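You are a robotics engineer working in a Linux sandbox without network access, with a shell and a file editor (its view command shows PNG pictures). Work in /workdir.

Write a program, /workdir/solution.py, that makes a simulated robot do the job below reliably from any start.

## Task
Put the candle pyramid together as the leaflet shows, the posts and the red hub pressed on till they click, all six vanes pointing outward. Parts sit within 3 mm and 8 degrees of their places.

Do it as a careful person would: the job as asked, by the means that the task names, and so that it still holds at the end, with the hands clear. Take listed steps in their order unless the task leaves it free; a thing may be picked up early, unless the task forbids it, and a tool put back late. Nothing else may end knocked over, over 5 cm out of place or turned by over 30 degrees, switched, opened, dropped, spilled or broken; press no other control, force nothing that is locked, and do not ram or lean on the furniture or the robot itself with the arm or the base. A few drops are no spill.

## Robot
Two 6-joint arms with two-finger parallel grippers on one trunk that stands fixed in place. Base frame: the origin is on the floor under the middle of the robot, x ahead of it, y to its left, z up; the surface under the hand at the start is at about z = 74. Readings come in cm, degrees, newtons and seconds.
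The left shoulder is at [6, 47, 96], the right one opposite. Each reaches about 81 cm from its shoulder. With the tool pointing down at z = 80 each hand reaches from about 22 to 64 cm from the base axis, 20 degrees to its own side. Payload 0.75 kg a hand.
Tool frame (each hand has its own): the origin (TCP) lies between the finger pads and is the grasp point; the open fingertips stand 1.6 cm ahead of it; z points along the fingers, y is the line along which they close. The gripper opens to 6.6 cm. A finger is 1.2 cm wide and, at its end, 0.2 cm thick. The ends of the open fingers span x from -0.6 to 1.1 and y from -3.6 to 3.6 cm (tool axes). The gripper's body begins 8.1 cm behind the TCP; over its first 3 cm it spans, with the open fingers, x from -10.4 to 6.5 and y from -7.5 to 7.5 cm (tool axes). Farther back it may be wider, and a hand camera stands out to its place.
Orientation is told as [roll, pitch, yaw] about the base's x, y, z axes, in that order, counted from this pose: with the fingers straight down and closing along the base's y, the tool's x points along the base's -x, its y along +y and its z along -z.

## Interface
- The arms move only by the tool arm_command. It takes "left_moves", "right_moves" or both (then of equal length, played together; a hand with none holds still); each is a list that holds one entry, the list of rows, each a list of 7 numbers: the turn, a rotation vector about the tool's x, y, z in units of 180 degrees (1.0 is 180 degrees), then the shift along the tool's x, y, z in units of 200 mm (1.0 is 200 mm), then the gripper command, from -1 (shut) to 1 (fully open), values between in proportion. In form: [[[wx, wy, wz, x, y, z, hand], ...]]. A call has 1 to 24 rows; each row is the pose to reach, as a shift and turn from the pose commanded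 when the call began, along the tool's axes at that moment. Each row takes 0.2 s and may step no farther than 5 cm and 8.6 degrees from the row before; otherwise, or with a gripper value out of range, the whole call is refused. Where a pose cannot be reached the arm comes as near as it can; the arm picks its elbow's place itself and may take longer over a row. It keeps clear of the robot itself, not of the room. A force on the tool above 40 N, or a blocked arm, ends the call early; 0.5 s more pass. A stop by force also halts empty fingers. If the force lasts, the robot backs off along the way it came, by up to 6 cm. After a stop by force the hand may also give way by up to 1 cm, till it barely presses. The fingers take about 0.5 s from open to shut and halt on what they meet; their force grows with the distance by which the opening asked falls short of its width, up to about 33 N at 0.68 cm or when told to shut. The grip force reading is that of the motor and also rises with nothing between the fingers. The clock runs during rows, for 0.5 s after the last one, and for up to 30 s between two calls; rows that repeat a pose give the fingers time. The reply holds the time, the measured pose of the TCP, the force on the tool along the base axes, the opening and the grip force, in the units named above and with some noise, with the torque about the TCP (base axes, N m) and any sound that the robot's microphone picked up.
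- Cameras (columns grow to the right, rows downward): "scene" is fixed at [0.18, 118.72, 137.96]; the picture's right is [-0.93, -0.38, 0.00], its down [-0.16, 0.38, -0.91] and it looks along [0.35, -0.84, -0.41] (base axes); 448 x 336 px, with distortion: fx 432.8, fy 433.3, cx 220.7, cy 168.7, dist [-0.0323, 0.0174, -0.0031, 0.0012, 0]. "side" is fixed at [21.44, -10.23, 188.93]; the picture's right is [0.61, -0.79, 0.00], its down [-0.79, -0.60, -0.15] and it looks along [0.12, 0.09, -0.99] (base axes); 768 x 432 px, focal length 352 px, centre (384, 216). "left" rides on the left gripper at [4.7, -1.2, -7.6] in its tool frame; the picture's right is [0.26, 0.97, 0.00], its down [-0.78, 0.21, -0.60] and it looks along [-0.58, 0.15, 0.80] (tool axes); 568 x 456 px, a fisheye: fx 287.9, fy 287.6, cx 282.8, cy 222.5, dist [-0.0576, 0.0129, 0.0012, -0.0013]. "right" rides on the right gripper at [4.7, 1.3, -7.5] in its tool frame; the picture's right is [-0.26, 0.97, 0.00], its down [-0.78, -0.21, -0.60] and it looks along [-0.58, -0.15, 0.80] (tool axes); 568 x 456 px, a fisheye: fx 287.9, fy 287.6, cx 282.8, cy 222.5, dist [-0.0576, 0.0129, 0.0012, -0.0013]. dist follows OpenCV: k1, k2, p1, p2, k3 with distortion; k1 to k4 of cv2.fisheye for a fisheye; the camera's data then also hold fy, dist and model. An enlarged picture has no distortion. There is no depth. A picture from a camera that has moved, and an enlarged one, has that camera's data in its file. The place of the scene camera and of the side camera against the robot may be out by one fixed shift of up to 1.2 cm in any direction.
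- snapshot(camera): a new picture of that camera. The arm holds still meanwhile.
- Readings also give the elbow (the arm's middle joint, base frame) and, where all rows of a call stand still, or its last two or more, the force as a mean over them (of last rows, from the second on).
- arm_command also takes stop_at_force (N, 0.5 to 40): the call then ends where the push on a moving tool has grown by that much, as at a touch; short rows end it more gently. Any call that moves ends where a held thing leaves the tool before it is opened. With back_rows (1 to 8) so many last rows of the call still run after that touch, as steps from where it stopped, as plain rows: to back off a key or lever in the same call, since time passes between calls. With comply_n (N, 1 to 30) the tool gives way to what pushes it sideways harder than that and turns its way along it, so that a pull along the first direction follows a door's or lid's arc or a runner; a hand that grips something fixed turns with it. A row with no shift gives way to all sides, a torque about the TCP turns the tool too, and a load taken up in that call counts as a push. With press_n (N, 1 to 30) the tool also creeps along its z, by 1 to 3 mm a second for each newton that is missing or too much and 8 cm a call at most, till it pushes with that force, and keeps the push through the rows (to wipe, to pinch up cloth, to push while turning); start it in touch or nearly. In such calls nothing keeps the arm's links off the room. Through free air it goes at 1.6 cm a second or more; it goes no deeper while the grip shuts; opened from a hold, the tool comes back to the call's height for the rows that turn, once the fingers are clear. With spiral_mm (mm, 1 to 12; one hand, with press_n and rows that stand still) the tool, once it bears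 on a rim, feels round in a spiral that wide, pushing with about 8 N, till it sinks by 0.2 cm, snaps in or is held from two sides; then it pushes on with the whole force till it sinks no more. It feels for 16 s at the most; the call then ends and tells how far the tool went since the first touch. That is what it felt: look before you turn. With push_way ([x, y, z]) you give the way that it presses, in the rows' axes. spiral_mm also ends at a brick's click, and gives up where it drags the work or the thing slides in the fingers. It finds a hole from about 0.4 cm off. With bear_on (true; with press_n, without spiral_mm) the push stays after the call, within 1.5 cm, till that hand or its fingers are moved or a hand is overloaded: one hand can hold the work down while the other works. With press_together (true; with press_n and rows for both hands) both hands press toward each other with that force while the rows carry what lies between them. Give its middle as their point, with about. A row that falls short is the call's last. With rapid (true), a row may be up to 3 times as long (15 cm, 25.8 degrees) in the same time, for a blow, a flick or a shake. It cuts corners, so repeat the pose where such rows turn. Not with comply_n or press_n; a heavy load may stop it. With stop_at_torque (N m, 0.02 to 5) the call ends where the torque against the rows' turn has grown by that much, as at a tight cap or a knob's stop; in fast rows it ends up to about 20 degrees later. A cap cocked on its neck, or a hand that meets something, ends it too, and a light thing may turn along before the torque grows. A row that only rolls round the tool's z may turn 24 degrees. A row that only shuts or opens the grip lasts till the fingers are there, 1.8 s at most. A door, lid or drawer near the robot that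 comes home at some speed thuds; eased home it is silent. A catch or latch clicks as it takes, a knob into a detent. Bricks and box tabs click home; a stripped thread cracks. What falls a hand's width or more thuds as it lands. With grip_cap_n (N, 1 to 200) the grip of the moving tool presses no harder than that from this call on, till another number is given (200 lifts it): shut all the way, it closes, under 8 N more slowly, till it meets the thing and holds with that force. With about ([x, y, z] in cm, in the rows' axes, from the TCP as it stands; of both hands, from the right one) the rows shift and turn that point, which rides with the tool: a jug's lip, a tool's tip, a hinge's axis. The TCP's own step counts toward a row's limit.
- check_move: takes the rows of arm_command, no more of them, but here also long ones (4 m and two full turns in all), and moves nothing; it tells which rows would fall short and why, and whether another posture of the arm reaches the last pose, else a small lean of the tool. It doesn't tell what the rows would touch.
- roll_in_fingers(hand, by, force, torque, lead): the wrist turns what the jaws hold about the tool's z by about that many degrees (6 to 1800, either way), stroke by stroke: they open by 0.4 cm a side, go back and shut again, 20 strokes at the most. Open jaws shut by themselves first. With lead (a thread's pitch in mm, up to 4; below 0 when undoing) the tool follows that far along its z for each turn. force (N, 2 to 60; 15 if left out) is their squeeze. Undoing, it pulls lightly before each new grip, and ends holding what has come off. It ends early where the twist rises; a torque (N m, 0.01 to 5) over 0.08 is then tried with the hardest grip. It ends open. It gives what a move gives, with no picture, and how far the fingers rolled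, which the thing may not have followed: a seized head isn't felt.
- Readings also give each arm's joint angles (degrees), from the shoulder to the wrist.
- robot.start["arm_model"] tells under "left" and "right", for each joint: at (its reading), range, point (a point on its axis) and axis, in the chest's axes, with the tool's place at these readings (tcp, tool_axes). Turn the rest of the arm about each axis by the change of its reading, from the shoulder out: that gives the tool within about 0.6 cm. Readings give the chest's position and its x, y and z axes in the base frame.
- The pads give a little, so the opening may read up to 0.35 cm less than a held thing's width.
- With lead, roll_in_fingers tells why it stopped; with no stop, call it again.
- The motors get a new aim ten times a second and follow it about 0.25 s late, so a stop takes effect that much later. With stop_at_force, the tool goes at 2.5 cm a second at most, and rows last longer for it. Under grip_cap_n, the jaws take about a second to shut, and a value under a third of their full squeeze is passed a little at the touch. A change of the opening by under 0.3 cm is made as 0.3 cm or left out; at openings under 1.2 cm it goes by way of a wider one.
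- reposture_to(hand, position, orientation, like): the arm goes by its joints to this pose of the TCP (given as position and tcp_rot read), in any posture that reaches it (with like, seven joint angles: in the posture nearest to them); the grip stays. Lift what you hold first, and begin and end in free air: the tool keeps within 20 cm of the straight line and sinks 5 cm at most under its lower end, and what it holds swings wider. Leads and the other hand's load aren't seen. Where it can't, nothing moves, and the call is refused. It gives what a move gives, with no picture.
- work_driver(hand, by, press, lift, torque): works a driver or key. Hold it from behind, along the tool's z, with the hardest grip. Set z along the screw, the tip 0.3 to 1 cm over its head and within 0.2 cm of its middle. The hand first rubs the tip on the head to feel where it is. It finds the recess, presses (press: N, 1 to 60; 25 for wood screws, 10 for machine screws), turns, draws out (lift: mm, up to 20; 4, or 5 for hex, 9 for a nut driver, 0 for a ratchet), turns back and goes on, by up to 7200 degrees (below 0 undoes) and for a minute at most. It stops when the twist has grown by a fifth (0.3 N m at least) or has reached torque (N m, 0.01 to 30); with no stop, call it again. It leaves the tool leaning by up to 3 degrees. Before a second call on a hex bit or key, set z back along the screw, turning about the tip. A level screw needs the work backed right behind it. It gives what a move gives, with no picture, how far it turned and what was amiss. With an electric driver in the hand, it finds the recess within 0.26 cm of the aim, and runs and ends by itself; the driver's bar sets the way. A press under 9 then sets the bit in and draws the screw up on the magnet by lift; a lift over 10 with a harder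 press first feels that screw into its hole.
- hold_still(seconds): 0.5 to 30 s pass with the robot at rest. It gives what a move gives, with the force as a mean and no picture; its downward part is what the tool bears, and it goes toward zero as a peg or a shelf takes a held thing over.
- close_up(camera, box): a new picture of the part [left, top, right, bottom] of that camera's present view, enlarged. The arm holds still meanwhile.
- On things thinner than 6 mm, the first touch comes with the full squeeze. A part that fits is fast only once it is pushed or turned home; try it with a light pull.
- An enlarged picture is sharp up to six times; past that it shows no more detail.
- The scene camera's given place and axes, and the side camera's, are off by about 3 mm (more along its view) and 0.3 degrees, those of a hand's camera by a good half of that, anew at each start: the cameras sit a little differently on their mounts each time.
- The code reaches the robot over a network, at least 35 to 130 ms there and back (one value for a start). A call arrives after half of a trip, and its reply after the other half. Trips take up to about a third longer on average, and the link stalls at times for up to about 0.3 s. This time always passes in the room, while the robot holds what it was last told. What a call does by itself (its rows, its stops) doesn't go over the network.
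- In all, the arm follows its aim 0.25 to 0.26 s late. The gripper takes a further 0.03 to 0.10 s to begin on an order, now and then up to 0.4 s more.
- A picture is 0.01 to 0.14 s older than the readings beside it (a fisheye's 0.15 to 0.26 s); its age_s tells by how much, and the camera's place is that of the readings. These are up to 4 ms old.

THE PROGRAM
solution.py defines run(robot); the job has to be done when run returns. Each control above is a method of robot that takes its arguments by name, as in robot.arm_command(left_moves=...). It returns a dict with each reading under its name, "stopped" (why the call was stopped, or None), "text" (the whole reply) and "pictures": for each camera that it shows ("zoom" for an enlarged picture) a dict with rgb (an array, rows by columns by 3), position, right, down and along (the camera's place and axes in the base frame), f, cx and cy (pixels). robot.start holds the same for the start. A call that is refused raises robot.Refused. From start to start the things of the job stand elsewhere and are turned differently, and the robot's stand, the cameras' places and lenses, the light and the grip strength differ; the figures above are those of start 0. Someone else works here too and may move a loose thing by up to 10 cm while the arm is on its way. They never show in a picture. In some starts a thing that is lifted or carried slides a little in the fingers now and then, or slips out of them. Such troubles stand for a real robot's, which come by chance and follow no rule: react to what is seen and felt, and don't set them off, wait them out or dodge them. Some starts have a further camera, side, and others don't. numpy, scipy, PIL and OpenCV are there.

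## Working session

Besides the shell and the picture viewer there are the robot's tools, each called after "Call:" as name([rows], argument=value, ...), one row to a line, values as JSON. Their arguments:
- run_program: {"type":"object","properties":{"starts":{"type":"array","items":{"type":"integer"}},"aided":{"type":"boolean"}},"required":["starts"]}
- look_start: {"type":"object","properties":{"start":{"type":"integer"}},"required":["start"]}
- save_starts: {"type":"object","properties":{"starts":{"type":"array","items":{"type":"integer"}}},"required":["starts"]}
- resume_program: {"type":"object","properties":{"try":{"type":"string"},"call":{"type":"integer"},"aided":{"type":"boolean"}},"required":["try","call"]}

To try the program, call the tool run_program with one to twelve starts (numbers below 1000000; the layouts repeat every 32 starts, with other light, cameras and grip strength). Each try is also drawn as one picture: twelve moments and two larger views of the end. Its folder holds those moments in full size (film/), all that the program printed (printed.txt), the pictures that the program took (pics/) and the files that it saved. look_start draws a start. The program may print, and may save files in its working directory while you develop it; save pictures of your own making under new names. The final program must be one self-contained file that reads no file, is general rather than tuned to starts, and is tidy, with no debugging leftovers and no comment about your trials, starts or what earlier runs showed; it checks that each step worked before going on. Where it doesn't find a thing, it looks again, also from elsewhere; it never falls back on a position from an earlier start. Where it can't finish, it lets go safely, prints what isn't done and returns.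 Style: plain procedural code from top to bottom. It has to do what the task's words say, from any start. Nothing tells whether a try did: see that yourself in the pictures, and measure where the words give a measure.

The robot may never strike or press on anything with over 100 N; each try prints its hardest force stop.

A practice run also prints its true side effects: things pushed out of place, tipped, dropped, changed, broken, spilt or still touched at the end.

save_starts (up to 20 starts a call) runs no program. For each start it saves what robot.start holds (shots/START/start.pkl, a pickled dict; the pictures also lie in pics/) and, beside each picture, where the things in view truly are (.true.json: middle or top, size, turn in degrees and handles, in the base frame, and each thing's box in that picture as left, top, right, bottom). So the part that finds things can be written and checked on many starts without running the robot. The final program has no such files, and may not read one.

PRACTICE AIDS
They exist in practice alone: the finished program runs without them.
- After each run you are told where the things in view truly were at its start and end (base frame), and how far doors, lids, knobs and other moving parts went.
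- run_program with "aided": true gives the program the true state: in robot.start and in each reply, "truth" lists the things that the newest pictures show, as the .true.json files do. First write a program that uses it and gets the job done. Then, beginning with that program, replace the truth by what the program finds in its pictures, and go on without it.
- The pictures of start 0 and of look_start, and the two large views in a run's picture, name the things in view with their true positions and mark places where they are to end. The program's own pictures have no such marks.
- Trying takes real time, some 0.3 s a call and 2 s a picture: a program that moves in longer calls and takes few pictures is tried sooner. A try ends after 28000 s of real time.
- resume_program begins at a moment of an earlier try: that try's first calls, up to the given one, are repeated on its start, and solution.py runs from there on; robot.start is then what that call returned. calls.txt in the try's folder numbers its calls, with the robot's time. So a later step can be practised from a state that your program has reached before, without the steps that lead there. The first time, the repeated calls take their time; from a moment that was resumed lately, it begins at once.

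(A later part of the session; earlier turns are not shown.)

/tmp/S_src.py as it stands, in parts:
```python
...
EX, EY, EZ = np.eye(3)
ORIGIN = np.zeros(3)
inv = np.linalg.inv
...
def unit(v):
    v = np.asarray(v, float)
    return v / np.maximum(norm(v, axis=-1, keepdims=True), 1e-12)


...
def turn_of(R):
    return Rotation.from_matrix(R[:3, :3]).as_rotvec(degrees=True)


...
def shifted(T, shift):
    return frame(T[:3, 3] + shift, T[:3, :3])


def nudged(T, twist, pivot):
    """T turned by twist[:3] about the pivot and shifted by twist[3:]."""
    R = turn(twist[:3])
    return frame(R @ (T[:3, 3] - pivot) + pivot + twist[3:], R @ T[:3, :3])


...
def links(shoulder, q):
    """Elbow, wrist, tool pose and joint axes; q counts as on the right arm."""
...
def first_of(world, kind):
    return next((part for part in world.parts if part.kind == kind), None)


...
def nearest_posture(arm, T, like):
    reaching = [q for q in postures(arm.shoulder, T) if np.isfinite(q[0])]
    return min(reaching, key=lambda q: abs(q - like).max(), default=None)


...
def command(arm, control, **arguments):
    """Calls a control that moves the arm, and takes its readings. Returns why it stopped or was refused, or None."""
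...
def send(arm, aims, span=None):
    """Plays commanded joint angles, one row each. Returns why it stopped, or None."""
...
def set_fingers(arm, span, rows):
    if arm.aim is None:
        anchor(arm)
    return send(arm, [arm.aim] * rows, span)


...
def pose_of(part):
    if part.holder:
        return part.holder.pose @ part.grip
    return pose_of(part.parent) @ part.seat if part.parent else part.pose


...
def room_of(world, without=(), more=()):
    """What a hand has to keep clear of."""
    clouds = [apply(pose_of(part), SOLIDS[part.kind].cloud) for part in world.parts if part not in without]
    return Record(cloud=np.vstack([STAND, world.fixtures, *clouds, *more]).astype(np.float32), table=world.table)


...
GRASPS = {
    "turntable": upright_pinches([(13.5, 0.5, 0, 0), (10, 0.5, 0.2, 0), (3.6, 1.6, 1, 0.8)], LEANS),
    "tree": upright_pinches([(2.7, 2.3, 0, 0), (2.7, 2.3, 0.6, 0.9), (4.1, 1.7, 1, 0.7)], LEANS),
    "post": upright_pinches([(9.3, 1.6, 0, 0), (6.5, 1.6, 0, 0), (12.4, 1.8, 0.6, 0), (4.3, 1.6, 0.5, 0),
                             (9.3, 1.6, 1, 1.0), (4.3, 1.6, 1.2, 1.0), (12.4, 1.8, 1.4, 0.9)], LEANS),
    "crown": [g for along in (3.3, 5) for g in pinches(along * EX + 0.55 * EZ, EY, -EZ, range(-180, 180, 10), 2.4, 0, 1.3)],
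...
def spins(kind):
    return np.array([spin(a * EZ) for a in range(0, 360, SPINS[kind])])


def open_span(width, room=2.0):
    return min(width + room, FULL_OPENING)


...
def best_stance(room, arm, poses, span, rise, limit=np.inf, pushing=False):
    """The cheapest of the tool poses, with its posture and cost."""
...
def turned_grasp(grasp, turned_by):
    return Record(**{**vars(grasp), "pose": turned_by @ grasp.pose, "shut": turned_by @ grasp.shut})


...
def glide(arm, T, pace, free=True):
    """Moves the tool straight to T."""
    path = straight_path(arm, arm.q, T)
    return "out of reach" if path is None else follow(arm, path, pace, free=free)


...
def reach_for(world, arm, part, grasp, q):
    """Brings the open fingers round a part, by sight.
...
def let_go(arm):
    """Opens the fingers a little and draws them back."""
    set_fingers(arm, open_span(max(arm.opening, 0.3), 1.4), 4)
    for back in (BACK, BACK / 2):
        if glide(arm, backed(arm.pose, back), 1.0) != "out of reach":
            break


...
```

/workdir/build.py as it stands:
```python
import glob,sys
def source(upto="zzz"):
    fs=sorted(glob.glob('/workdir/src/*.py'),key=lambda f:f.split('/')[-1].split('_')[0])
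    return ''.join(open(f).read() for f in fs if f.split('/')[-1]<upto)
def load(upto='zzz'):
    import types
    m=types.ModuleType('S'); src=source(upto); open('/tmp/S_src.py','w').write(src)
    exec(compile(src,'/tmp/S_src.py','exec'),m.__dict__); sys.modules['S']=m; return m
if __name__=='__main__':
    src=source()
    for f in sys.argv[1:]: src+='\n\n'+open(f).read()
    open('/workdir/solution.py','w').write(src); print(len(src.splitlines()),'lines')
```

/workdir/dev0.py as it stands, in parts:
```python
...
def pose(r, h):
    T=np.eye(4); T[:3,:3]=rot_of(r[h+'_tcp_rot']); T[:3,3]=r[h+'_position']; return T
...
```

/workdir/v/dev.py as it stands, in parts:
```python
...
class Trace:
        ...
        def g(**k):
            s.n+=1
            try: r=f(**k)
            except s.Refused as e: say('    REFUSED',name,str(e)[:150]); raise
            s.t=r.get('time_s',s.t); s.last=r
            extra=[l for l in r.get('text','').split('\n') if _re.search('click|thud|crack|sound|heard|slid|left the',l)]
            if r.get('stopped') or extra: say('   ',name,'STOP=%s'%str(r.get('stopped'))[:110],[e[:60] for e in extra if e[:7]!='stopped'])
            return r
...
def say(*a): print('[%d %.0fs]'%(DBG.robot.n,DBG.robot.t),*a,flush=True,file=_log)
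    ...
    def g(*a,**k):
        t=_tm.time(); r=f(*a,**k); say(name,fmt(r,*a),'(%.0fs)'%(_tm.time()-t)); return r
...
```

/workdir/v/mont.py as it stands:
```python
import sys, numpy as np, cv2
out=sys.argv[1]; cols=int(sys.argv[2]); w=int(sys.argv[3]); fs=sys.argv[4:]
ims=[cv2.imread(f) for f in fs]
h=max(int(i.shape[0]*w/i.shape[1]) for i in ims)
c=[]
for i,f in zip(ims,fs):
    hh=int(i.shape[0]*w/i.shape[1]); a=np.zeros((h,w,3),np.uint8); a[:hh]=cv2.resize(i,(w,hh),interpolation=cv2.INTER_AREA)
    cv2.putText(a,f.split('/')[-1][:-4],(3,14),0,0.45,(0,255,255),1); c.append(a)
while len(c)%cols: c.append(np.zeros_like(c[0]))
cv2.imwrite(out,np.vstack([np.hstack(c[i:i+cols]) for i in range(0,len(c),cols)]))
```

Call:
resume_program(try="032_start10", call=297)

```text
start 10: the program ran to its end; ended at 613 s after 48 calls; force stops 0; side effects: none; picture: runs/033_start10/film.png
truly, at the start (base frame, cm): pyramid base middle [49.4, -0.4, 75.9], turned 1.0 degrees; turntable middle [55.0, 18.3, 84.2], turned -90.0 degrees; fir tree middle [37.3, 20.1, 77.4], turned 140.0 degrees; candle middle [33.5, -31.3, 77.7], turned -90.0 degrees; fir tree middle [30.4, 8.1, 77.4], turned 113.0 degrees; candle middle [33.5, -36.8, 77.7], turned -90.0 degrees; fir tree middle [43.2, 32.1, 77.4], turned -110.0 degrees; candle middle [33.5, -42.3, 77.7], turned -90.0 degrees; three-armed crown middle [67.3, 35.5, 75.3], turned 175.0 degrees; vane middle [44.7, -23.3, 75.5], turned 85.0 degrees; vane middle [52.0, -23.2, 76.3], turned -90.0 degrees; vane middle [59.0, -23.2, 76.3], turned -90.0 degrees; vane middle [49.5, -43.0, 75.3], turned 137.0 degrees; vane middle [41.5, -30.8, 75.3], turned -18.0 degrees; vane middle [61.0, -31.0, 75.2],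 turned 180.0 degrees; post middle [36.0, 36.7, 82.4], turned -90.0 degrees
truly, at the end (base frame, cm): pyramid base middle [49.4, 0.3, 75.9], turned 2.0 degrees; turntable middle [49.3, 0.3, 85.2], turned -101.0 degrees; fir tree middle [46.9, 2.5, 80.8], turned 52.0 degrees; candle middle [33.5, -31.3, 77.7], turned -90.0 degrees; fir tree middle [48.7, -2.9, 80.8], turned 94.0 degrees; candle middle [33.5, -36.8, 77.7], turned -90.0 degrees; fir tree middle [52.5, 1.4, 80.8], turned -63.0 degrees; candle middle [33.5, -42.3, 77.7], turned -90.0 degrees; three-armed crown middle [67.3, 35.5, 75.3], turned 175.0 degrees; vane middle [44.7, -23.3, 75.5], turned 85.0 degrees; vane middle [52.0, -23.2, 76.3], turned -90.0 degrees; vane middle [59.0, -23.2, 76.3], turned -90.0 degrees; vane middle [49.5, -43.0, 75.3], turned 137.0 degrees; vane middle [41.5, -30.8, 75.3], turned -18.0 degrees; vane middle [61.0, -31.0, 75.2], turned 180.0 degrees; post middle [56.6, 0.5, 83.3], turned -131.0 degrees
-0.  0. -0. -0.  0.] 0
shove [ 0.7  0.7 -0. ] 0.24 [-0.    0.03  0.  ] [ 6.2 -7.2  0.9] [ 0.3  0.  -0.  -0.1  0.   0.3] [ 0.   0.  -0.  -0.   0.1  0. ] 0
shove [ 0.7  0.7 -0. ] 0.36 [-0.05  0.1  -0.01] [ 2.3 -2.8  0.5] [ 0.4  0.  -0.1 -0.1  0.1  0.4] [ 0.1 -0.  -0.  -0.1  0.3  0.1] 0
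shove [ 0.7  0.7 -0. ] 0.48 [-0.06  0.12 -0.02] [ 4.6 -5.6  1.4] [ 0.5  0.  -0.1 -0.2  0.1  0.6] [ 0.  -0.1  0.1  0.   0.3  0.1] 0
shove [ 0.7  0.7 -0. ] 0.60 [-0.06  0.13 -0.03] [ 3.3 -4.8  0.3] [ 0.7  0.1 -0.1 -0.2  0.1  0.7] [ 0.  -0.1  0.1  0.   0.3  0.1] 0
shove [ 0.7  0.7 -0. ] 0.72 [-0.06  0.13 -0.03] [ 2.9 -4.8  0.7] [ 0.8  0.1 -0.1 -0.3  0.1  0.9] [ 0.   0.  -0.   0.   0.5  0.2] 0
shove [ 0.7  0.7 -0. ] 0.84 [-0.07  0.14 -0.03] [ 1.2 -2.4  0.5] [ 0.9  0.1 -0.2 -0.3  0.2  1. ] [ 0.  -0.   0.   0.   0.4  0.2] 0
shove [ 0.7  0.7 -0. ] 0.96 [-0.07  0.15 -0.02] [ 3.4 -5.2  0.4] [ 1.1  0.1 -0.2 -0.3  0.2  1.2] [ 0.1 -0.   0.  -0.2  0.5  0.5] 0
shove [ 0.7  0.7 -0. ] 1.08 [-0.09  0.19 -0.03] [ 0.3 -2.8  0.5] [ 1.2  0.1 -0.2 -0.4  0.2  1.3] [ 0.1 -0.   0.  -0.2  0.6  0.7] 0
shove [ 0.7  0.7 -0. ] 1.20 [-0.1   0.22 -0.04] [ 1.6 -4.  -0.8] [ 1.3  0.1 -0.2 -0.4  0.3  1.5] [ 0.2 -0.1  0.1 -0.3  0.6  0.8] 0
back [-0.12  0.2  -0.03] 0
shove [0. 0. 1.] 0.15 [-0. -0.  0.] [ 2.3 -2.2 -0.9] [ 0.  -0.1 -0.2  0.   0.2 -0. ] [-0.  -0.   0.   0.  -0.  -0.1] 0
shove [0. 0. 1.] 0.30 [-0.06  0.06 -0.01] [-1.6  1.3 -1.5] [ 0.  -0.2 -0.3  0.   0.5 -0.1] [-0.  -0.1  0.1  0.1  0.1 -0.3] 0
shove [0. 0. 1.] 0.45 [-0.08  0.09 -0.  ] [ 0.8 -0.2 -2.3] [ 0.  -0.2 -0.5  0.   0.7 -0.1] [ 0.  -0.  -0.1  0.   0.5 -0.2] 0
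shove [0. 0. 1.] 0.60 [-0.12  0.16  0.  ] [-0.9 -0.1 -2.4] [ 0.  -0.3 -0.6  0.1  0.9 -0.1] [-0.  -0.  -0.   0.1  0.7 -0.3] 0
shove [0. 0. 1.] 0.75 [-0.17  0.21  0.01] [ 1.  -0.7 -3.2] [ 0.  -0.4 -0.8  0.1  1.2 -0.2] [-0.  -0.  -0.1  0.2  0.9 -0.2] 0
shove [0. 0. 1.] 0.90 [-0.25  0.27 -0.02] [-1.1  1.  -3.6] [ 0.  -0.5 -0.9  0.1  1.4 -0.2] [-0.  -0.1  0.1  0.2  1.1 -0.3] 0
shove [0. 0. 1.] 1.05 [-0.31  0.37  0.03] [-3.7  3.7 -6.2] [ 0.  -0.5 -1.1  0.1  1.6 -0.2] [-0.  -0.1 -0.1  0.2  1.6 -0.3] 0
shove [0. 0. 1.] 1.20 [-0.33  0.38  0.05] [-2.2  1.6 -5.2] [ 0.  -0.6 -1.3  0.1  1.9 -0.2] [-0.  -0.1 -0.2  0.2  1.8 -0.3] 0
shove [0. 0. 1.] 1.35 [-0.36  0.4   0.06] [-2.5  2.  -5.1] [ 0.  -0.7 -1.5  0.1  2.1 -0.3] [-0.1 -0.1 -0.2  0.3  2.  -0.3] 0
shove [0. 0. 1.] 1.50 [-0.37  0.43  0.05] [-1.9  1.2 -6. ] [ 0.  -0.7 -1.6  0.1  2.3 -0.3] [-0.1 -0.1 -0.3  0.3  2.1 -0.3] 0
back [-0.28  0.31  0.  ] 0
```

```bash
cd /workdir && head -22 runs/033_start10/printed.txt | cut -c1-170; cat runs/033_start10/log.txt | cut -c1-150
```

```text
restored /workdir/runs/032_start10/ck_297_550.0.pkl 0.48 551.1
left [-45.72  37.71  67.85   0.35  59.75  -3.86] [[-0.72  0.67  0.18 45.89]
 [ 0.65  0.74 -0.18  6.26]
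 [-0.25 -0.01 -0.97 88.69]
 [ 0.    0.    0.    1.  ]]
shove [ 0.7 -0.7 -0. ] 0.12 [-0.   -0.01 -0.  ] [-5.6  4.1  0.8] [-0.   0.3 -0.5  0.   0.2 -0. ] [-0.  0. -0.  0.  0. -0.] 0
shove [ 0.7 -0.7 -0. ] 0.24 [ 0.03 -0.04 -0.  ] [-10.    9.3   1.3] [-0.   0.5 -0.9  0.   0.4 -0.1] [ 0.   0.3 -0.5 -0.   0.4  0.1] 0
shove [ 0.7 -0.7 -0. ] 0.36 [ 0.08 -0.02  0.03] [-10.7  10.6   1.4] [-0.   0.8 -1.4  0.   0.6 -0.1] [ 0.1  0.3 -0.7 -0.1  0.7  0.1] 0
shove [ 0.7 -0.7 -0. ] 0.48 [ 0.16 -0.06  0.01] [-11.3  11.6   2.1] [-0.   1.1 -1.9  0.1  0.8 -0.1] [ 0.1  0.6 -1.2 -0.1  1.   0.1] 0
shove [ 0.7 -0.7 -0. ] 0.60 [ 0.28 -0.09  0.01] [-11.6  10.6   1.7] [-0.   1.3 -2.4  0.1  1.  -0.2] [ 0.2  0.8 -1.6 -0.1  1.2  0.1] 0
shove [ 0.7 -0.7 -0. ] 0.72 [ 0.37 -0.17  0.01] [-11.3  11.4   2. ] [-0.   1.6 -2.9  0.1  1.3 -0.2] [ 0.1  1.1 -2.1  0.1  1.4  0. ] 0
shove [ 0.7 -0.7 -0. ] 0.84 [ 0.5  -0.27  0.  ] [-11.3  11.4   1.8] [-0.   1.9 -3.4  0.1  1.5 -0.2] [ 0.1  1.5 -2.7  0.1  1.7  0. ] 0
shove [ 0.7 -0.7 -0. ] 0.96 [ 0.6  -0.33  0.  ] [-11.9  10.3   2.1] [-0.   2.2 -3.9  0.1  1.7 -0.3] [ 0.2  1.7 -3.1  0.1  1.7  0. ] 0
shove [ 0.7 -0.7 -0. ] 1.08 [ 0.7  -0.42 -0.03] [-10.7  10.4   1.8] [-0.   2.5 -4.4  0.1  1.9 -0.3] [ 0.2  2.  -3.6  0.1  1.9  0. ] 0
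shove [ 0.7 -0.7 -0. ] 1.20 [ 0.79 -0.48 -0.01] [-12.1  11.9   1.9] [-0.   2.7 -4.9  0.2  2.2 -0.3] [ 0.2  2.2 -4.1  0.1  2.2  0. ] 0
back [ 0.6  -0.19 -0.01] 0
shove [ 0.7  0.7 -0. ] 0.12 [0.   0.01 0.  ] [ 8.8 -8.9  1.9] [ 0.1  0.  -0.  -0.   0.   0.1] [ 0. -0.  0. -0. -0.  0.] 0
shove [ 0.7  0.7 -0. ] 0.24 [-0.    0.03  0.  ] [ 6.2 -7.2  0.9] [ 0.3  0.  -0.  -0.1  0.   0.3] [ 0.   0.  -0.  -0.   0.1  0. ] 0
shove [ 0.7  0.7 -0. ] 0.36 [-0.05  0.1  -0.01] [ 2.3 -2.8  0.5] [ 0.4  0.  -0.1 -0.1  0.1  0.4] [ 0.1 -0.  -0.  -0.1  0.3  0.1] 0
shove [ 0.7  0.7 -0. ] 0.48 [-0.06  0.12 -0.02] [ 4.6 -5.6  1.4] [ 0.5  0.  -0.1 -0.2  0.1  0.6] [ 0.  -0.1  0.1  0.   0.3  0.1] 0
shove [ 0.7  0.7 -0. ] 0.60 [-0.06  0.13 -0.03] [ 3.3 -4.8  0.3] [ 0.7  0.1 -0.1 -0.2  0.1  0.7] [ 0.  -0.1  0.1  0.   0.3  0.1] 0
shove [ 0.7  0.7 -0. ] 0.72 [-0.06  0.13 -0.03] [ 2.9 -4.8  0.7] [ 0.8  0.1 -0.1 -0.3  0.1  0.9] [ 0.   0.  -0.   0.   0.5  0.2] 0
[306 562s]   d1 fit post l 0.62 n197 turn [ 0.1  0.3 -0. ] shift [ 0.06  0.08 -0.03] 0.1s
[308 564s]   d2 fit post l 0.58 n398 turn [ 0.2  0.6 -0. ] shift [ 0.06 -0.04 -0.12] 0.1s
[309 566s]   settle [ 4.  7. -3.] [-6.  6.  1.] -> [ 4.  7. -3.] [-6.  6.  1.]
[345 613s] end; MB 108
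```

```bash
cd /workdir && cat > v/x1.py <<'EOF'
def finish(world): pass
def grab(world,part,pick_grasp):
    grasps=[turned_grasp(g,T) for g in GRASPS[part.kind] if pick_grasp(g) for T in spins(part.kind)]
    poses=pose_of(part)@np.array([g.pose for g in grasps])
    st,arm=min(((best_stance(room_of(world),arm,poses,open_span(grasps[0].width),0,pushing=True),arm) for arm in world.arms.values()),key=lambda p:p[0].cost)
    reach_for(world,arm,part,grasps[st.index],st.q); set_fingers(arm,0,5); return arm
def shove(arm,twist,steps):
    a0=arm.aim.copy(); T0=links(arm.shoulder,a0)[2]; r0=arm.pose.copy(); c=arm.clicks; q0=arm.q
    for k in range(1,steps+1):
        send(arm,[nearest_posture(arm,nudged(T0,k*np.array(twist),T0[:3,3]),a0)]*3)
        say('shove',(k*np.array(twist)).round(1),(arm.pose-r0)[:3,3].round(2),turn_of(arm.pose@inv(r0)).round(1),arm.force,arm.clicks-c)
        if arm.clicks!=c: break
    send(arm,[a0]*3); say('back',(arm.pose-r0)[:3,3].round(2),arm.clicks-c)
    return arm.clicks!=c
def assemble(world):
    p=first_of(world,'crown'); arm=grab(world,p,lambda g:True); say(arm.side,arm.q,arm.pose,pose_of(p))
    out=unit((arm.pose[:3,3]-arm.shoulder)*[1,1,0]); side=np.cross(EZ,out)
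    for twist in (np.r_[ORIGIN,0.2*out],np.r_[ORIGIN,0.3*side],np.r_[0.6*EZ,ORIGIN],np.r_[-0.6*EZ,ORIGIN],np.r_[0.6*side,ORIGIN],np.r_[0.6*out,ORIGIN],np.r_[ORIGIN,-0.3*EZ]):
        if shove(arm,twist,6): break
    let_go(arm)
EOF
python3 build.py v/dev.py v/x1.py
```

```text
2624 lines
```

Call:
resume_program(try="032_start10", call=339)

```text
start 10: the program ran to its end; ended at 642 s after 18 calls; force stops 0; side effects: none; picture: runs/034_start10/film.png
truly, at the start (base frame, cm): pyramid base middle [49.4, -0.4, 75.9], turned 1.0 degrees; turntable middle [55.0, 18.3, 84.2], turned -90.0 degrees; fir tree middle [37.3, 20.1, 77.4], turned 140.0 degrees; candle middle [33.5, -31.3, 77.7], turned -90.0 degrees; fir tree middle [30.4, 8.1, 77.4], turned 113.0 degrees; candle middle [33.5, -36.8, 77.7], turned -90.0 degrees; fir tree middle [43.2, 32.1, 77.4], turned -110.0 degrees; candle middle [33.5, -42.3, 77.7], turned -90.0 degrees; three-armed crown middle [67.3, 35.5, 75.3], turned 175.0 degrees; vane middle [44.7, -23.3, 75.5], turned 85.0 degrees; vane middle [52.0, -23.2, 76.3], turned -90.0 degrees; vane middle [59.0, -23.2, 76.3], turned -90.0 degrees; vane middle [49.5, -43.0, 75.3], turned 137.0 degrees; vane middle [41.5, -30.8, 75.3], turned -18.0 degrees; vane middle [61.0, -31.0, 75.2], turned 180.0 degrees; post middle [36.0, 36.7, 82.4], turned -90.0 degrees
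truly, at the end (base frame, cm): pyramid base middle [49.2, -0.1, 75.9], turned 1.0 degrees; turntable middle [49.2, -0.1, 85.2], turned -102.0 degrees; fir tree middle [46.7, 2.1, 80.8], turned 51.0 degrees; candle middle [33.5, -31.3, 77.7], turned -90.0 degrees; fir tree middle [48.5, -3.3, 80.8], turned 93.0 degrees; candle middle [33.5, -36.8, 77.7], turned -90.0 degrees; fir tree middle [52.3, 0.9, 80.8], turned -64.0 degrees; candle middle [33.5, -42.3, 77.7], turned -90.0 degrees; three-armed crown middle [48.4, 1.3, 91.2], turned 121.0 degrees; vane middle [44.7, -23.3, 75.5], turned 85.0 degrees; vane middle [52.0, -23.2, 76.3], turned -90.0 degrees; vane middle [59.0, -23.2, 76.3], turned -90.0 degrees; vane middle [49.5, -43.0, 75.3], turned 137.0 degrees; vane middle [41.5, -30.8, 75.3], turned -18.0 degrees; vane middle [61.0, -31.0, 75.2], turned 180.0 degrees; post middle [56.4, 0.0, 83.3], turned -132.0 degrees
restored /workdir/runs/032_start10/ck_339_612.0.pkl 0.23 613.3
```

```bash
cd /workdir; cat runs/034_start10/log.txt | cut -c1-130
```

```text
[347 626s]   d1 fit crown l 0.77 n336 turn [-0.2  0.1 -0.8] shift [-0.04  0.13 -0.01] 0.6s
[349 628s]   d2 fit crown l 0.79 n619 turn [-0.1  0.  -0.7] shift [-0.    0.01  0.01] 0.3s
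[350 630s]   settle [-6. -3. -9.] [ 1. -1.  4.] -> [-6. -3. -9.] [ 1. -1.  4.]
[351 632s] left [-45.28  44.9   48.63  -2.37  76.81  13.96] [[-0.51  0.86  0.09 46.73]
 [ 0.84  0.52 -0.15  4.75]
 [-0.17  0.   -0.98 91.49]
 [ 0.    0.    0.    1.  ]] [[-0.53 -0.85  0.   49.49]
 [ 0.85 -0.53  0.    0.43]
 [ 0.    0.    1.   89.83]
 [ 0.    0.    0.    1.  ]]
[352 634s] shove [ 0.   0.   0.   0.1 -0.1 -0. ] [ 0.   -0.01 -0.  ] [ 0.2  0.3 -0. ] [-10.    9.4   0. ] 0
[353 635s] shove [ 0.   0.   0.   0.3 -0.3 -0. ] [ 0.03 -0.04  0.01] [ 0.3  0.5 -0.1] [-8.1  9.   2.2] 0
[354 636s]     arm_command STOP=None ['heard: pop']
[354 636s] shove [ 0.   0.   0.   0.4 -0.4 -0. ] [ 0.11 -0.07  0.02] [ 0.5  0.6 -0. ] [-11.9  14.    2.6] -1
[355 637s] back [ 0.08 -0.   -0.  ] -1
[357 642s] end; MB 117
```

```bash
cd /workdir && cat > v/t21.py <<'EOF'
import re,glob,numpy as np
np.set_printoptions(precision=1,suppress=True,linewidth=200)
for f in sorted(glob.glob('runs/03[12]_start*/log.txt')):
    L=open(f).read().split('\n')
    i=[k for k,l in enumerate(L) if '== hub' in l and 'place' in l]
    if not i: continue
    tilt=L[i[0]].split('tilt')[1].split()[0]
    out=[]; 
    for l in L[i[0]+1:]:
        if 'place hub' in l: break
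        m=re.search(r'push (\d+) \[(.*?)\] read \[(.*?)\] \[(.*?)\] \[(.*?)\]',l)
        if m:
            r=np.array(m[3].split(),float); q=np.array(m[4].split(),float)
            out.append('\n   F%s r(%d,%d,%d) j4 %.1f j5 %.1f fz %s'%(m[1],*r,q[3],q[4],m[5].split()[2]))
            if m[1]=='0': break
        m=re.search(r'amiss hub .*\[(.*?)\] h (-?\d+)',l)
        if m: out.append(' seen(%d,%d,%s)'%(*np.array(m[1].split(),float),m[2]))
        if 'heard' in l: out.append(' '+l.split('heard: ')[1][:4].upper())
    if f[5:8]=='032': print(f[5:-8],'tilt',tilt,''.join(out))
EOF
python3 v/t21.py
```

```text
032_start0 tilt 24  seen(3,-4,40)
   F5 r(4,3,-9) j4 0.3 j5 -0.5 fz 10. seen(7,3,8)
   F8 r(-12,15,-13) j4 0.4 j5 -0.2 fz 11. seen(-4,14,10)
   F11 r(-17,14,-10) j4 0.6 j5 0.1 fz 14.1 seen(-10,15,9)
   F14 r(-12,10,-13) j4 0.6 j5 1.1 fz 15.3 seen(-6,12,8) SNAP
   F17 r(-25,20,-25) j4 0.6 j5 1.7 fz 20.2
   F0 r(3,25,-18) j4 0.3 j5 0.4 fz -3.6
032_start10 tilt 25  seen(1,0,50)
   F5 r(-4,-9,-11) j4 -0.2 j5 -0.6 fz 8.4 seen(-3,-9,7)
   F8 r(-12,-20,-9) j4 -0.2 j5 -0.1 fz 8.8 seen(-13,-20,9)
   F11 r(-5,-9,-10) j4 -0.3 j5 1.1 fz 11.4 seen(-7,-10,6)
   F14 r(-20,-26,-12) j4 -0.5 j5 1.9 fz 14. seen(-21,-25,11) SNAP
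   F17 r(-27,-39,-21) j4 -0.7 j5 2.6 fz 17.4
   F0 r(6,-12,-42) j4 -0.2 j5 -0.5 fz 2.
032_start13 tilt 14  seen(3,-1,52)
   F5 r(-11,-8,-16) j4 0.1 j5 0.0 fz 6.6 seen(-9,-3,5)
   F8 r(-12,-10,-16) j4 0.2 j5 0.6 fz 8.2 seen(-11,-6,5)
   F11 r(-19,-15,-20) j4 0.3 j5 1.6 fz 13.4 seen(-16,-14,6)
   F14 r(-24,-14,-21) j4 0.5 j5 1.9 fz 17.4 seen(-24,-15,6) SNAP
   F17 r(-33,-30,-32) j4 0.8 j5 3.1 fz 17.2
   F0 r(-19,-2,-18) j4 0.5 j5 0.8 fz -1.4
032_start14 tilt 25  seen(2,-11,45)
   F5 r(-14,-9,-15) j4 -0.3 j5 0.3 fz 7.9 seen(-12,-23,9)
   F8 r(-20,-15,-17) j4 -0.4 j5 0.6 fz 8.2 seen(-19,-27,10)
   F11 r(-12,-4,-20) j4 -0.4 j5 1.6 fz 11.2 seen(-13,-16,7)
   F14 r(-21,-18,-21) j4 -0.7 j5 3.1 fz 15.6 seen(-21,-32,9) SNAP
   F17 r(-35,-30,-34) j4 -0.8 j5 5.1 fz 16.4 POP'
   F0 r(14,-43,-6) j4 -0.6 j5 0.9 fz -2.8
032_start15 tilt 24  seen(-1,-5,33)
   F5 r(-3,-3,-15) j4 0.3 j5 -0.1 fz 9.8 seen(-4,-10,5)
   F8 r(-5,-8,-16) j4 0.1 j5 0.1 fz 11.6 seen(-7,-15,6)
   F11 r(-6,-6,-17) j4 0.3 j5 0.9 fz 13.6 seen(-8,-14,5) SNAP
   F14 r(-13,-14,-29) j4 0.2 j5 1.4 fz 17.2
   F0 r(-11,-5,-20) j4 0.1 j5 0.2 fz -0.9
032_start3 tilt 24  seen(5,-9,51)
   F5 r(-16,-18,-34) j4 -0.1 j5 0.2 fz 4.8 seen(-6,-25,9)
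   F8 r(-14,-16,-36) j4 -0.1 j5 0.9 fz 9.5 seen(-5,-25,8)
   F11 r(-15,-16,-37) j4 -0.2 j5 1.7 fz 12.4 seen(-7,-24,7)
   F14 r(-32,-24,-40) j4 -0.1 j5 2.4 fz 15.3 seen(-27,-30,5) SNAP
   F17 r(-35,-23,-48) j4 -0.1 j5 3.4 fz 17.6 POP'
   F0 r(-4,-19,-43) j4 -0.3 j5 0.6 fz -0.1
032_start33 tilt 24  seen(-3,-3,38)
   F5 r(-10,-19,-26) j4 -0.0 j5 0.6 fz 5.9 seen(-13,-28,4)
   F8 r(-9,-20,-27) j4 0.1 j5 1.4 fz 8.8 seen(-13,-30,4)
   F11 r(-9,-14,-28) j4 0.2 j5 2.3 fz 13. seen(-15,-25,1)
   F14 r(-22,-24,-31) j4 0.4 j5 3.7 fz 15.7 seen(-29,-32,3) SNAP
   F17 r(-27,-32,-42) j4 0.4 j5 5.3 fz 18.7
   F0 r(-5,-19,-50) j4 -0.2 j5 0.9 fz -0.
032_start38 tilt 15  seen(-2,-3,51)
   F5 r(-4,-9,-8) j4 -0.1 j5 0.1 fz 8.9 seen(-3,-3,7)
   F8 r(-8,-13,-10) j4 -0.1 j5 0.3 fz 11.4 seen(-7,-8,8)
   F11 r(-15,-19,-12) j4 0.0 j5 0.6 fz 13.3 seen(-15,-16,9)
   F14 r(-19,-21,-13) j4 0.0 j5 0.9 fz 15.6 seen(-19,-19,9) SNAP
   F17 r(-14,-15,-23) j4 0.1 j5 1.6 fz 17.5
   F0 r(-7,-5,-7) j4 0.1 j5 0.3 fz -0.8
032_start7 tilt 14  seen(4,-6,104) seen(-2,-2,46)
   F5 r(-3,-9,-7) j4 -0.1 j5 -0.1 fz 9.1 seen(4,-3,7)
   F8 r(-8,-18,-8) j4 -0.1 j5 0.2 fz 13.2 seen(-2,-12,8)
   F11 r(-11,-25,-8) j4 -0.1 j5 0.6 fz 13. seen(-6,-19,10)
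   F14 r(-11,-17,-10) j4 -0.2 j5 0.9 fz 18.7 seen(-5,-14,7) SNAP
   F17 r(-22,-29,-22) j4 -0.5 j5 1.2 fz 20.1
   F0 r(6,-2,-5) j4 -0.4 j5 0.0 fz 2.9
032_start8 tilt 0  seen(-6,2,53)
   F5 r(-10,-10,-13) j4 0.0 j5 0.4 fz 4.9 seen(-13,-3,10)
   F8 r(-5,-6,-17) j4 0.1 j5 0.4 fz 5.5 seen(-9,2,7)
   F11 r(-3,-5,-18) j4 0.0 j5 0.3 fz 10. seen(-7,2,7)
   F14 r(3,-2,-18) j4 -0.1 j5 0.2 fz 14.7 seen(-1,1,5)
   F17 r(5,-1,-19) j4 -0.1 j5 0.2 fz 17.5 seen(0,3,4) SNAP
   F20 r(7,-7,-28) j4 -0.1 j5 -0.1 fz 18.5
   F0 r(3,-5,3) j4 -0.1 j5 0.5 fz -1.9
032_start9 tilt 25  seen(2,-4,22)
   F5 r(-5,-4,-3) j4 0.0 j5 -0.0 fz 13. seen(6,-2,8)
   F8 r(-9,-7,-4) j4 0.0 j5 0.1 fz 13.8 seen(0,-7,10)
   F11 r(-13,-10,-3) j4 0.1 j5 0.4 fz 16.6 seen(-3,-10,11) SNAP
   F14 r(-25,-25,-20) j4 0.0 j5 0.8 fz 18.7
   F0 r(1,-10,-9) j4 -0.1 j5 0.1 fz 1.6
```

```bash
cd /workdir && python3 v/mont.py v/a.png 3 520 runs/032_start3/d17[678]_hub.jpg; W=150 v/L 032_start3 771 806 | grep -v push; grep -h 'swing hub' runs/03[12]_*/log.txt | awk '{print $6}' | sort | uniq -c;  grep -B3 -A3 'left the tool' runs/031_start{0,4,5}/log.txt | grep -v follow | cut -c1-150
```

```text
[771 1367s]   d178 fit hub r 0.66 n390 turn [  0.    0.  -30.1] shift [-0.04 -0.04 -0.08] 0.7s
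[771 1367s] swing hub -60 False (56s)
[771 1367s] press_again missing 1 (0s)
[775 1375s]   d179 fit crown r 0.75 n292 turn [ 0.2 -0.7  3.8] shift [0.17 0.14 0.05] 0.4s
[777 1377s]   d180 fit crown r 0.71 n568 turn [ 0.2 -0.7  3.9] shift [-0.02  0.01  0.03] 0.1s
[779 1380s]   settle [-10.  15.  -9.] [-4. -2.  3.] -> [ -4.   0. -11.] [1. 0. 2.]
[787 1398s] press_again missing 1 (56s)
[787 1398s] press_again missing 1 (0s)
[791 1405s]   d181 fit crown l 0.39 n317 turn [ 0.9 -2.  -0.8] shift [-1.45 -1.62 -0.04] 0.8s
[791 1405s] press_again missing 1 (9s)
[791 1405s] press_again missing 1 (0s)
[791 1405s] next_way == vane cost 14.3 pick by -60 right tilt 4 w3.6/3.2 at [ 52. -52.] (8s)
[795 1421s]   d182 fit hub r 0.61 n406 turn [-0.1 -0.1 -7.6] shift [ 1.47 -0.48 -0.02] 1.0s
[797 1423s]   d183 fit hub r 0.62 n696 turn [-0.2 -0.2 -0.1] shift [ 0.   -0.01 -0.03] 0.8s
[799 1427s]   settle [-0. 17. 26.] [-4. -2.  0.] -> [ 8. -4.  5.] [-11.  -7.  -3.]
[801 1430s]     arm_command STOP=stopped in row 3 (right hand): the held thing left the tool; the commanded pose is now the measured one []
[801 1430s] follow: stopped in row 3 (right hand): the held thing left the tool; the commanded pose is now the measured one [-10.78  11.72 -20.24  33.
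[805 1435s]   d184 fit hub r 0.66 n401 turn [-0.1 -0.  -0.3] shift [ 0.   -0.01 -0.  ] 0.3s
[805 1435s] swing hub -60 False (45s)
[805 1435s] next_way == vane cost 15.1 pick by 0 right tilt 36 w0.8/0.2 at [ 52. -52.] (6s)
      6 False
     55 True
runs/031_start0/log.txt-[589 1047s] hand_over vane False open [1.71, 0.09] clicks 4 (43s)
runs/031_start0/log.txt-[590 1047s]   d219 fit vane r 0.39 n114 turn [ 2.2  1.4 -0.1] shift [-0.01  0.1  -0.13] 0.3s
runs/031_start0/log.txt-[590 1047s] next_way == vane cost 8.8 pass by 0 w0.2 (0s)
runs/031_start0/log.txt:[597 1069s]     arm_command STOP=stopped in row 13 (right hand): the held thing left the tool; the commanded pose is now the m
runs/031_start0/log.txt-[597 1069s] go failed left [-46.21  27.55 140.34  29.48 -78.07 -96.1 ] [-46.06  27.96 140.04  29.44 -78.66 -95.9 ]
runs/031_start0/log.txt-[597 1069s] hand_over vane False open [2.29, 0.09] clicks 4 (29s)
runs/031_start0/log.txt-[598 1069s]   d220 fit vane r 0.21 n118 turn [-1.2 -0.3  0.4] shift [-0.02 -0.04 -0.05] 0.3s
--
runs/031_start4/log.txt-[305 539s]     push 14 [0. 0.] read [ -54.   79. -104.] [ 0.2  0.1 -0.1 -7.   2.1 -0.1] [ 2.8 -3.5 14.4]
runs/031_start4/log.txt-[306 540s]     push 17 [0. 0.] read [ -63.   86. -115.] [ 0.2  0.2 -0.2 -7.7  2.4  0.1] [ 5.1 -8.5 15.2]
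runs/031_start4/log.txt-[307 542s]     push 20 [0. 0.] read [ -75.   98. -138.] [ 0.2  0.2 -0.2 -8.6  2.7  0.1] [ 5.9 -9.9 16.5]
runs/031_start4/log.txt:[308 544s]     arm_command STOP=stopped in row 4 (left hand): the held thing left the tool; the commanded pose is now the meas
runs/031_start4/log.txt-[308 544s]     push 23 [0. 0.] read [-205.  245. -496.] [ -0.3   2.2   1.3 -10.7   4.2  -0. ] [ 0.6 -4.  11.7]
runs/031_start4/log.txt-[310 546s]     push 0 [0. 0.] read [32. 32. -4.] [ 0.2  0.  -0.1  0.1  0.7 -0.1] [ 1.  -1.5 -0.3]
runs/031_start4/log.txt-[311 548s]     push 5 [0. 0.] read [ -36.   84. -152.] [ 0.   0.8  0.6 -1.8  0.9 -0.1] [-0.   0.5  1.7]
--
runs/031_start5/log.txt-[628 1082s] pick vane True open [2.4, 3.15] clicks 4 (19s)
runs/031_start5/log.txt-[629 1082s]   d156 fit vane r 0.80 n158 turn [11.5 -3.4  1.4] shift [ 0.02 -0.07  0.22] 0.3s
runs/031_start5/log.txt-[629 1082s] next_way == vane cost 7.9 pass by 0 w0.2 (1s)
runs/031_start5/log.txt:[630 1089s]     arm_command STOP=stopped in row 8 (right hand): the held thing left the tool; the commanded pose is now the me
runs/031_start5/log.txt-[630 1089s] go failed right [ 19.19  22.3   85.86 -27.93  44.26  28.93] [ 81.89  46.31  59.7  -53.89  68.22  21.34]
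runs/031_start5/log.txt-[630 1089s] hand_over vane False open [2.4, 0.0] clicks 4 (10s)
runs/031_start5/log.txt-[631 1089s]   d157 fit vane r 0.11 n17 turn [-0.2 -0.7  0.3] shift [-0.02 -0.01 -0.01] 0.0s
```

View /workdir/v/a.png

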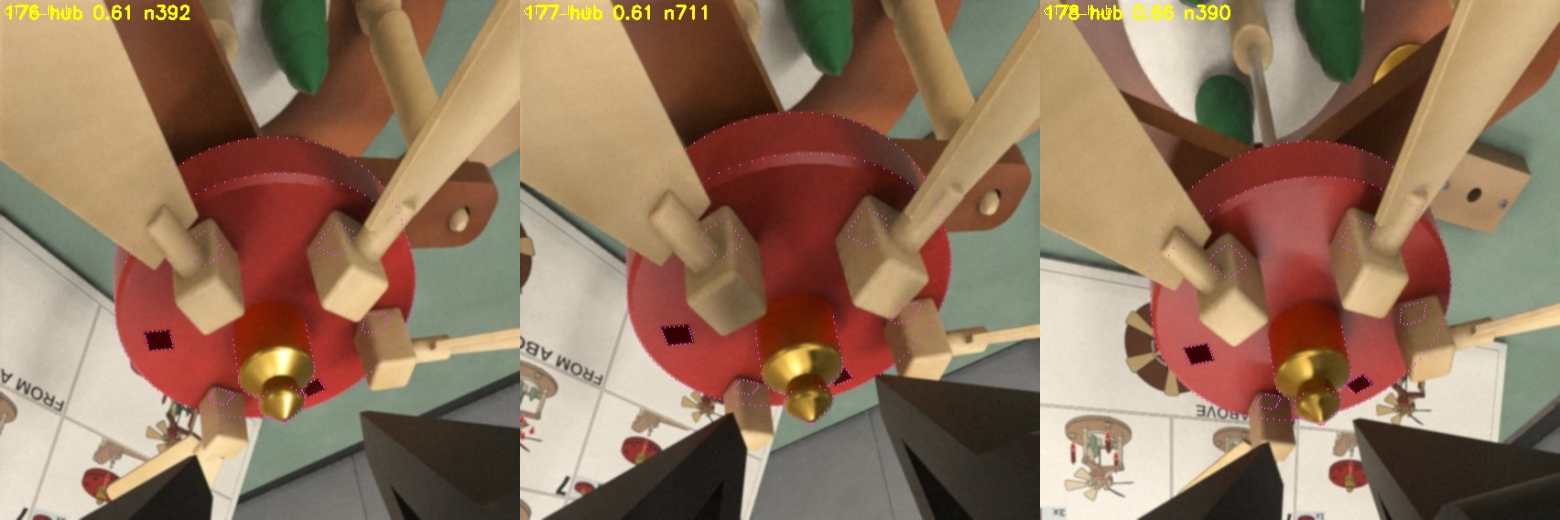

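```bash
cd /workdir && cat > v/x2.py <<'EOF'
CAP=200
def finish(world): pass
def where(arm):
    r=arm.robot.snapshot(camera='scene'); return [(np.round(t.get('middle'),1)) for t in r.get('truth',[]) if 'tree' in t.get('name','')]
def shut_on(arm,grasp,seen):
    command(arm,arm.robot.arm_command,**{arm.side+'_moves':[[[0,0,0,0,0,0,-1]]*8]},grip_cap_n=CAP); arm.span=0
    print('shut',arm.opening,arm.reply[arm.side+'_grasp_force'],where(arm))
    stop=glide(arm,shifted(arm.pose,3.5*EZ),1.0,free=False); print(stop,arm.reply['text'][-400:])
    for _ in range(5): print(arm.robot.t,arm.opening,where(arm)); arm.robot.hold_still(seconds=0.7)
    raise SystemExit
EOF
python3 build.py v/dev.py v/x2.py
```

```text
2614 lines
```

Call:
resume_program(try="032_start12", call=177, aided=true)

```text
start 12: the program ran to its end; ended at 346 s after 12 calls; force stops 0; side effects: pyramid tree0 is still touched; picture: runs/035_start12/film.png
truly, at the start (base frame, cm): pyramid base middle [52.8, 2.8, 75.9], turned 1.0 degrees; turntable middle [60.0, 23.2, 84.2], turned -90.0 degrees; fir tree middle [35.7, 39.0, 77.4], turned 155.0 degrees; candle middle [38.5, -26.3, 77.7], turned -90.0 degrees; fir tree middle [35.4, 29.9, 77.4], turned -86.0 degrees; candle middle [38.5, -31.8, 77.7], turned -90.0 degrees; fir tree middle [37.9, -0.1, 77.4], turned 161.0 degrees; candle middle [38.5, -37.3, 77.7], turned -90.0 degrees; three-armed crown middle [53.4, 41.9, 75.3], turned 158.0 degrees; vane middle [50.1, -21.5, 75.1], turned 55.0 degrees; vane middle [72.3, -22.1, 75.1], turned -120.0 degrees; vane middle [56.6, -12.0, 75.2], turned -179.0 degrees; vane middle [50.3, -43.7, 75.1], turned -111.0 degrees; vane middle [44.4, -32.9, 75.1], turned -107.0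 degrees; vane middle [64.0, -32.7, 76.3], turned -90.0 degrees; post middle [41.0, 41.7, 82.4], turned -90.0 degrees
truly, at the end (base frame, cm): pyramid base middle [52.9, 2.8, 75.9], turned 1.0 degrees; turntable middle [52.8, 2.8, 85.2], turned -53.0 degrees; fir tree middle [35.7, 39.0, 77.5], turned 156.0 degrees; candle middle [38.5, -26.3, 77.7], turned -90.0 degrees; fir tree middle [54.8, 0.1, 80.8], turned 4.0 degrees; candle middle [38.5, -31.8, 77.7], turned -90.0 degrees; fir tree middle [49.6, 2.4, 80.8], turned -117.0 degrees; candle middle [38.5, -37.3, 77.7], turned -90.0 degrees; three-armed crown middle [53.4, 41.9, 75.3], turned 158.0 degrees; vane middle [50.1, -21.5, 75.1], turned 55.0 degrees; vane middle [72.3, -22.1, 75.1], turned -120.0 degrees; vane middle [56.6, -12.0, 75.2], turned -179.0 degrees; vane middle [50.3, -43.7, 75.1], turned -111.0 degrees; vane middle [44.4, -32.9, 75.1], turned -107.0 degrees; vane middle [64.0, -32.7, 76.3], turned -90.0 degrees; post middle [41.0, 41.7, 82.4], turned -90.0 degrees
restored /workdir/runs/032_start12/ck_177_326.6.pkl 0.25 327.9
ce}[way.act](world, way.part, way):
             ~~~~~~~~~~~~~~~~~~~~~~~~~~~~~~~~~~~~~~~~~~~~~~~~~~~~~~~~~~^^^^^^^^^^^^^^^^^^^^^^
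  File "solution.py", line 2550, in g
    t=_tm.time(); r=f(*a,**k); say(name,fmt(r,*a),'(%.0fs)'%(_tm.time()-t)); return r
                    ~^^^^^^^^
  File "solution.py", line 1808, in pick
    grip = shut_on(arm, grasp, seen)
  File "solution.py", line 2611, in shut_on
    print('shut',arm.opening,arm.reply[arm.side+'_grasp_force'],where(arm))
                                                                ~~~~~^^^^^
  File "solution.py", line 2608, in where
    r=arm.robot.snapshot(camera='scene'); return [(np.round(t.get('middle'),1)) for t in r.get('truth',[]) if 'tree' in t.get('name','')]
                                                   ~~~~~~~~^^^^^^^^^^^^^^^^^^^
    return _wrapfunc(a, 'round', decimals=decimals, out=out)
    return _wrapit(obj, method, *args, **kwds)
    result = getattr(arr, method)(*args, **kwds)
TypeError: unsupported operand type(s) for *: 'NoneType' and 'float'
```

```bash
cd /workdir && f=$(ls shots/*/pics/*scene*.true.json start0/pics/*.true.json 2>/dev/null | head -1); echo $f; head -c 500 $f; sed -i "s/return \[(np.round.*/return [[v for k,v in t.items() if 'middle' in k] for t in r.get('truth',[]) if 'tree' in str(t)]/" v/x2.py; python3 build.py v/dev.py v/x2.py
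```

```text
shots/0/pics/000_scene.true.json
{"time_s": 0.0, "things": [{"name": "pyramid base", "centre": [46.3, 4.2, 75.9], "size": [22.0, 22.0, 3.9], "yaw": -7.0, "tilt": 0, "foot_top_z": [74.0, 77.9], "box": [189, 167, 258, 206]}, {"name": "turntable", "centre": [55.0, 23.2, 84.2], "size": [10.0, 10.0, 19.7], "yaw": -90.0, "tilt": 0, "foot_top_z": [74.4, 94.1], "box": [153, 149, 188, 216]}, {"name": "fir tree", "centre": [29.5, 32.2, 77.4], "size": [2.7, 2.7, 6.8], "yaw": 118.0, "tilt": 0, "foot_top_z": [74.0, 80.8], "box": [238, 226, 2614 lines
```

Call:
resume_program(try="032_start12", call=177, aided=true)

```text
start 12: the program ran to its end; ended at 355 s after 23 calls; force stops 0; side effects: pyramid tree0 is still touched; picture: runs/036_start12/film.png
truly, at the start (base frame, cm): pyramid base middle [52.8, 2.8, 75.9], turned 1.0 degrees; turntable middle [60.0, 23.2, 84.2], turned -90.0 degrees; fir tree middle [35.7, 39.0, 77.4], turned 155.0 degrees; candle middle [38.5, -26.3, 77.7], turned -90.0 degrees; fir tree middle [35.4, 29.9, 77.4], turned -86.0 degrees; candle middle [38.5, -31.8, 77.7], turned -90.0 degrees; fir tree middle [37.9, -0.1, 77.4], turned 161.0 degrees; candle middle [38.5, -37.3, 77.7], turned -90.0 degrees; three-armed crown middle [53.4, 41.9, 75.3], turned 158.0 degrees; vane middle [50.1, -21.5, 75.1], turned 55.0 degrees; vane middle [72.3, -22.1, 75.1], turned -120.0 degrees; vane middle [56.6, -12.0, 75.2], turned -179.0 degrees; vane middle [50.3, -43.7, 75.1], turned -111.0 degrees; vane middle [44.4, -32.9, 75.1], turned -107.0 degrees; vane middle [64.0, -32.7, 76.3], turned -90.0 degrees; post middle [41.0, 41.7, 82.4], turned -90.0 degrees
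truly, at the end (base frame, cm): pyramid base middle [52.9, 2.8, 75.9], turned 1.0 degrees; turntable middle [52.8, 2.8, 85.2], turned -53.0 degrees; fir tree middle [35.9, 39.0, 81.2], turned 156.0 degrees; candle middle [38.5, -26.3, 77.7], turned -90.0 degrees; fir tree middle [54.8, 0.1, 80.8], turned 4.0 degrees; candle middle [38.5, -31.8, 77.7], turned -90.0 degrees; fir tree middle [49.6, 2.4, 80.8], turned -117.0 degrees; candle middle [38.5, -37.3, 77.7], turned -90.0 degrees; three-armed crown middle [53.4, 41.9, 75.3], turned 158.0 degrees; vane middle [50.1, -21.5, 75.1], turned 55.0 degrees; vane middle [72.3, -22.1, 75.1], turned -120.0 degrees; vane middle [56.6, -12.0, 75.2], turned -179.0 degrees; vane middle [50.3, -43.7, 75.1], turned -111.0 degrees; vane middle [44.4, -32.9, 75.1], turned -107.0 degrees; vane middle [64.0, -32.7, 76.3], turned -90.0 degrees; post middle [41.0, 41.7, 82.4], turned -90.0 degrees
restored /workdir/runs/035_start12/ck_178_327.9.pkl 0.04 327.9
shut 2.23 32.6 [[], [], []]
None rce: [0.1, -0.6, 0.9]
right_mean force: [-0.47, 0.0, 0.69]
right_ft_torque: [-0.03, 0.01, -0.03]
right_opening: 6.6
right_grasp_force: 0.1
right_joint angles: [22.7, 48.6, 0.0, 65.8, 58.1, 60.7, -102.2]
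right_elbow: [30.4, -36.79, 111.4]
left joints allow a turn about the tool's z of: [180.0, -170.0]
chest position: [-0.0, 0.0, 95.99]
chest axes: [[1.0, 0.0, 0.0], [0.0, 1.0, 0.0], [0.0, 0.0, 1.0]]
347.5 2.23 [[], [], []]
348.9 2.23 [[], [], []]
350.3 2.23 [[], [], []]
351.8 2.23 [[], [], []]
353.2 2.23 [[], [], []]
stopped by request at 3 parts
```

```bash
cd /workdir && cat > v/x2.py <<'EOF'
def finish(world): pass
def where(arm):
    r=arm.robot.snapshot(camera='scene'); return [t['centre'] for t in r.get('truth',[]) if 'tree' in t['name']]
def assemble(world):
    arm=world.arms['left']; print('shut',arm.opening,arm.reply[arm.side+'_grasp_force'],where(arm))
    r=arm.robot.close_up(camera='left',box=[134,10,434,310])
    up=arm.read[:3,:3].T@EZ
    r=arm.robot.arm_command(left_moves=[[[0,0,0,*(up*min(k,5)*0.7/20).tolist(),-1] for k in range(1,8)]]); print(r['stopped'],r['left_opening'])
    for _ in range(4): print(arm.robot.t,where(arm)); arm.robot.hold_still(seconds=0.5)
EOF
python3 build.py v/dev.py v/x2.py
```

```text
2613 lines
```

Call:
resume_program(try="032_start12", call=186, aided=true)

```text
start 12: the program ran to its end; ended at 356 s after 12 calls; force stops 0; side effects: pyramid tree0 is still touched; picture: runs/037_start12/film.png
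truly, at the start (base frame, cm): pyramid base middle [52.8, 2.8, 75.9], turned 1.0 degrees; turntable middle [60.0, 23.2, 84.2], turned -90.0 degrees; fir tree middle [35.7, 39.0, 77.4], turned 155.0 degrees; candle middle [38.5, -26.3, 77.7], turned -90.0 degrees; fir tree middle [35.4, 29.9, 77.4], turned -86.0 degrees; candle middle [38.5, -31.8, 77.7], turned -90.0 degrees; fir tree middle [37.9, -0.1, 77.4], turned 161.0 degrees; candle middle [38.5, -37.3, 77.7], turned -90.0 degrees; three-armed crown middle [53.4, 41.9, 75.3], turned 158.0 degrees; vane middle [50.1, -21.5, 75.1], turned 55.0 degrees; vane middle [72.3, -22.1, 75.1], turned -120.0 degrees; vane middle [56.6, -12.0, 75.2], turned -179.0 degrees; vane middle [50.3, -43.7, 75.1], turned -111.0 degrees; vane middle [44.4, -32.9, 75.1], turned -107.0 degrees; vane middle [64.0, -32.7, 76.3], turned -90.0 degrees; post middle [41.0, 41.7, 82.4], turned -90.0 degrees
truly, at the end (base frame, cm): pyramid base middle [52.9, 2.8, 75.9], turned 1.0 degrees; turntable middle [52.8, 2.8, 85.2], turned -53.0 degrees; fir tree middle [35.9, 38.9, 80.8], turned 154.0 degrees; candle middle [38.5, -26.3, 77.7], turned -90.0 degrees; fir tree middle [54.8, 0.1, 80.8], turned 4.0 degrees; candle middle [38.5, -31.8, 77.7], turned -90.0 degrees; fir tree middle [49.6, 2.4, 80.8], turned -117.0 degrees; candle middle [38.5, -37.3, 77.7], turned -90.0 degrees; three-armed crown middle [53.4, 41.9, 75.3], turned 158.0 degrees; vane middle [50.1, -21.5, 75.1], turned 55.0 degrees; vane middle [72.3, -22.1, 75.1], turned -120.0 degrees; vane middle [56.6, -12.0, 75.2], turned -179.0 degrees; vane middle [50.3, -43.7, 75.1], turned -111.0 degrees; vane middle [44.4, -32.9, 75.1], turned -107.0 degrees; vane middle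 [64.0, -32.7, 76.3], turned -90.0 degrees; post middle [41.0, 41.7, 82.4], turned -90.0 degrees
restored /workdir/runs/032_start12/ck_187_350.4.pkl 3.97 348.8
shut 2.14 32.6 [[35.7, 38.9, 77.4], [54.8, 0.1, 80.8], [49.6, 2.4, 80.8]]
None 2.14
351.1 [[36.0, 38.9, 80.8], [54.8, 0.1, 80.8], [49.6, 2.4, 80.8]]
352.4 [[36.0, 38.9, 80.8], [54.8, 0.1, 80.8], [49.6, 2.4, 80.8]]
353.6 [[36.0, 38.9, 80.8], [54.8, 0.1, 80.8], [49.6, 2.4, 80.8]]
354.9 [[35.9, 38.9, 80.8], [54.8, 0.1, 80.8], [49.6, 2.4, 80.8]]
```

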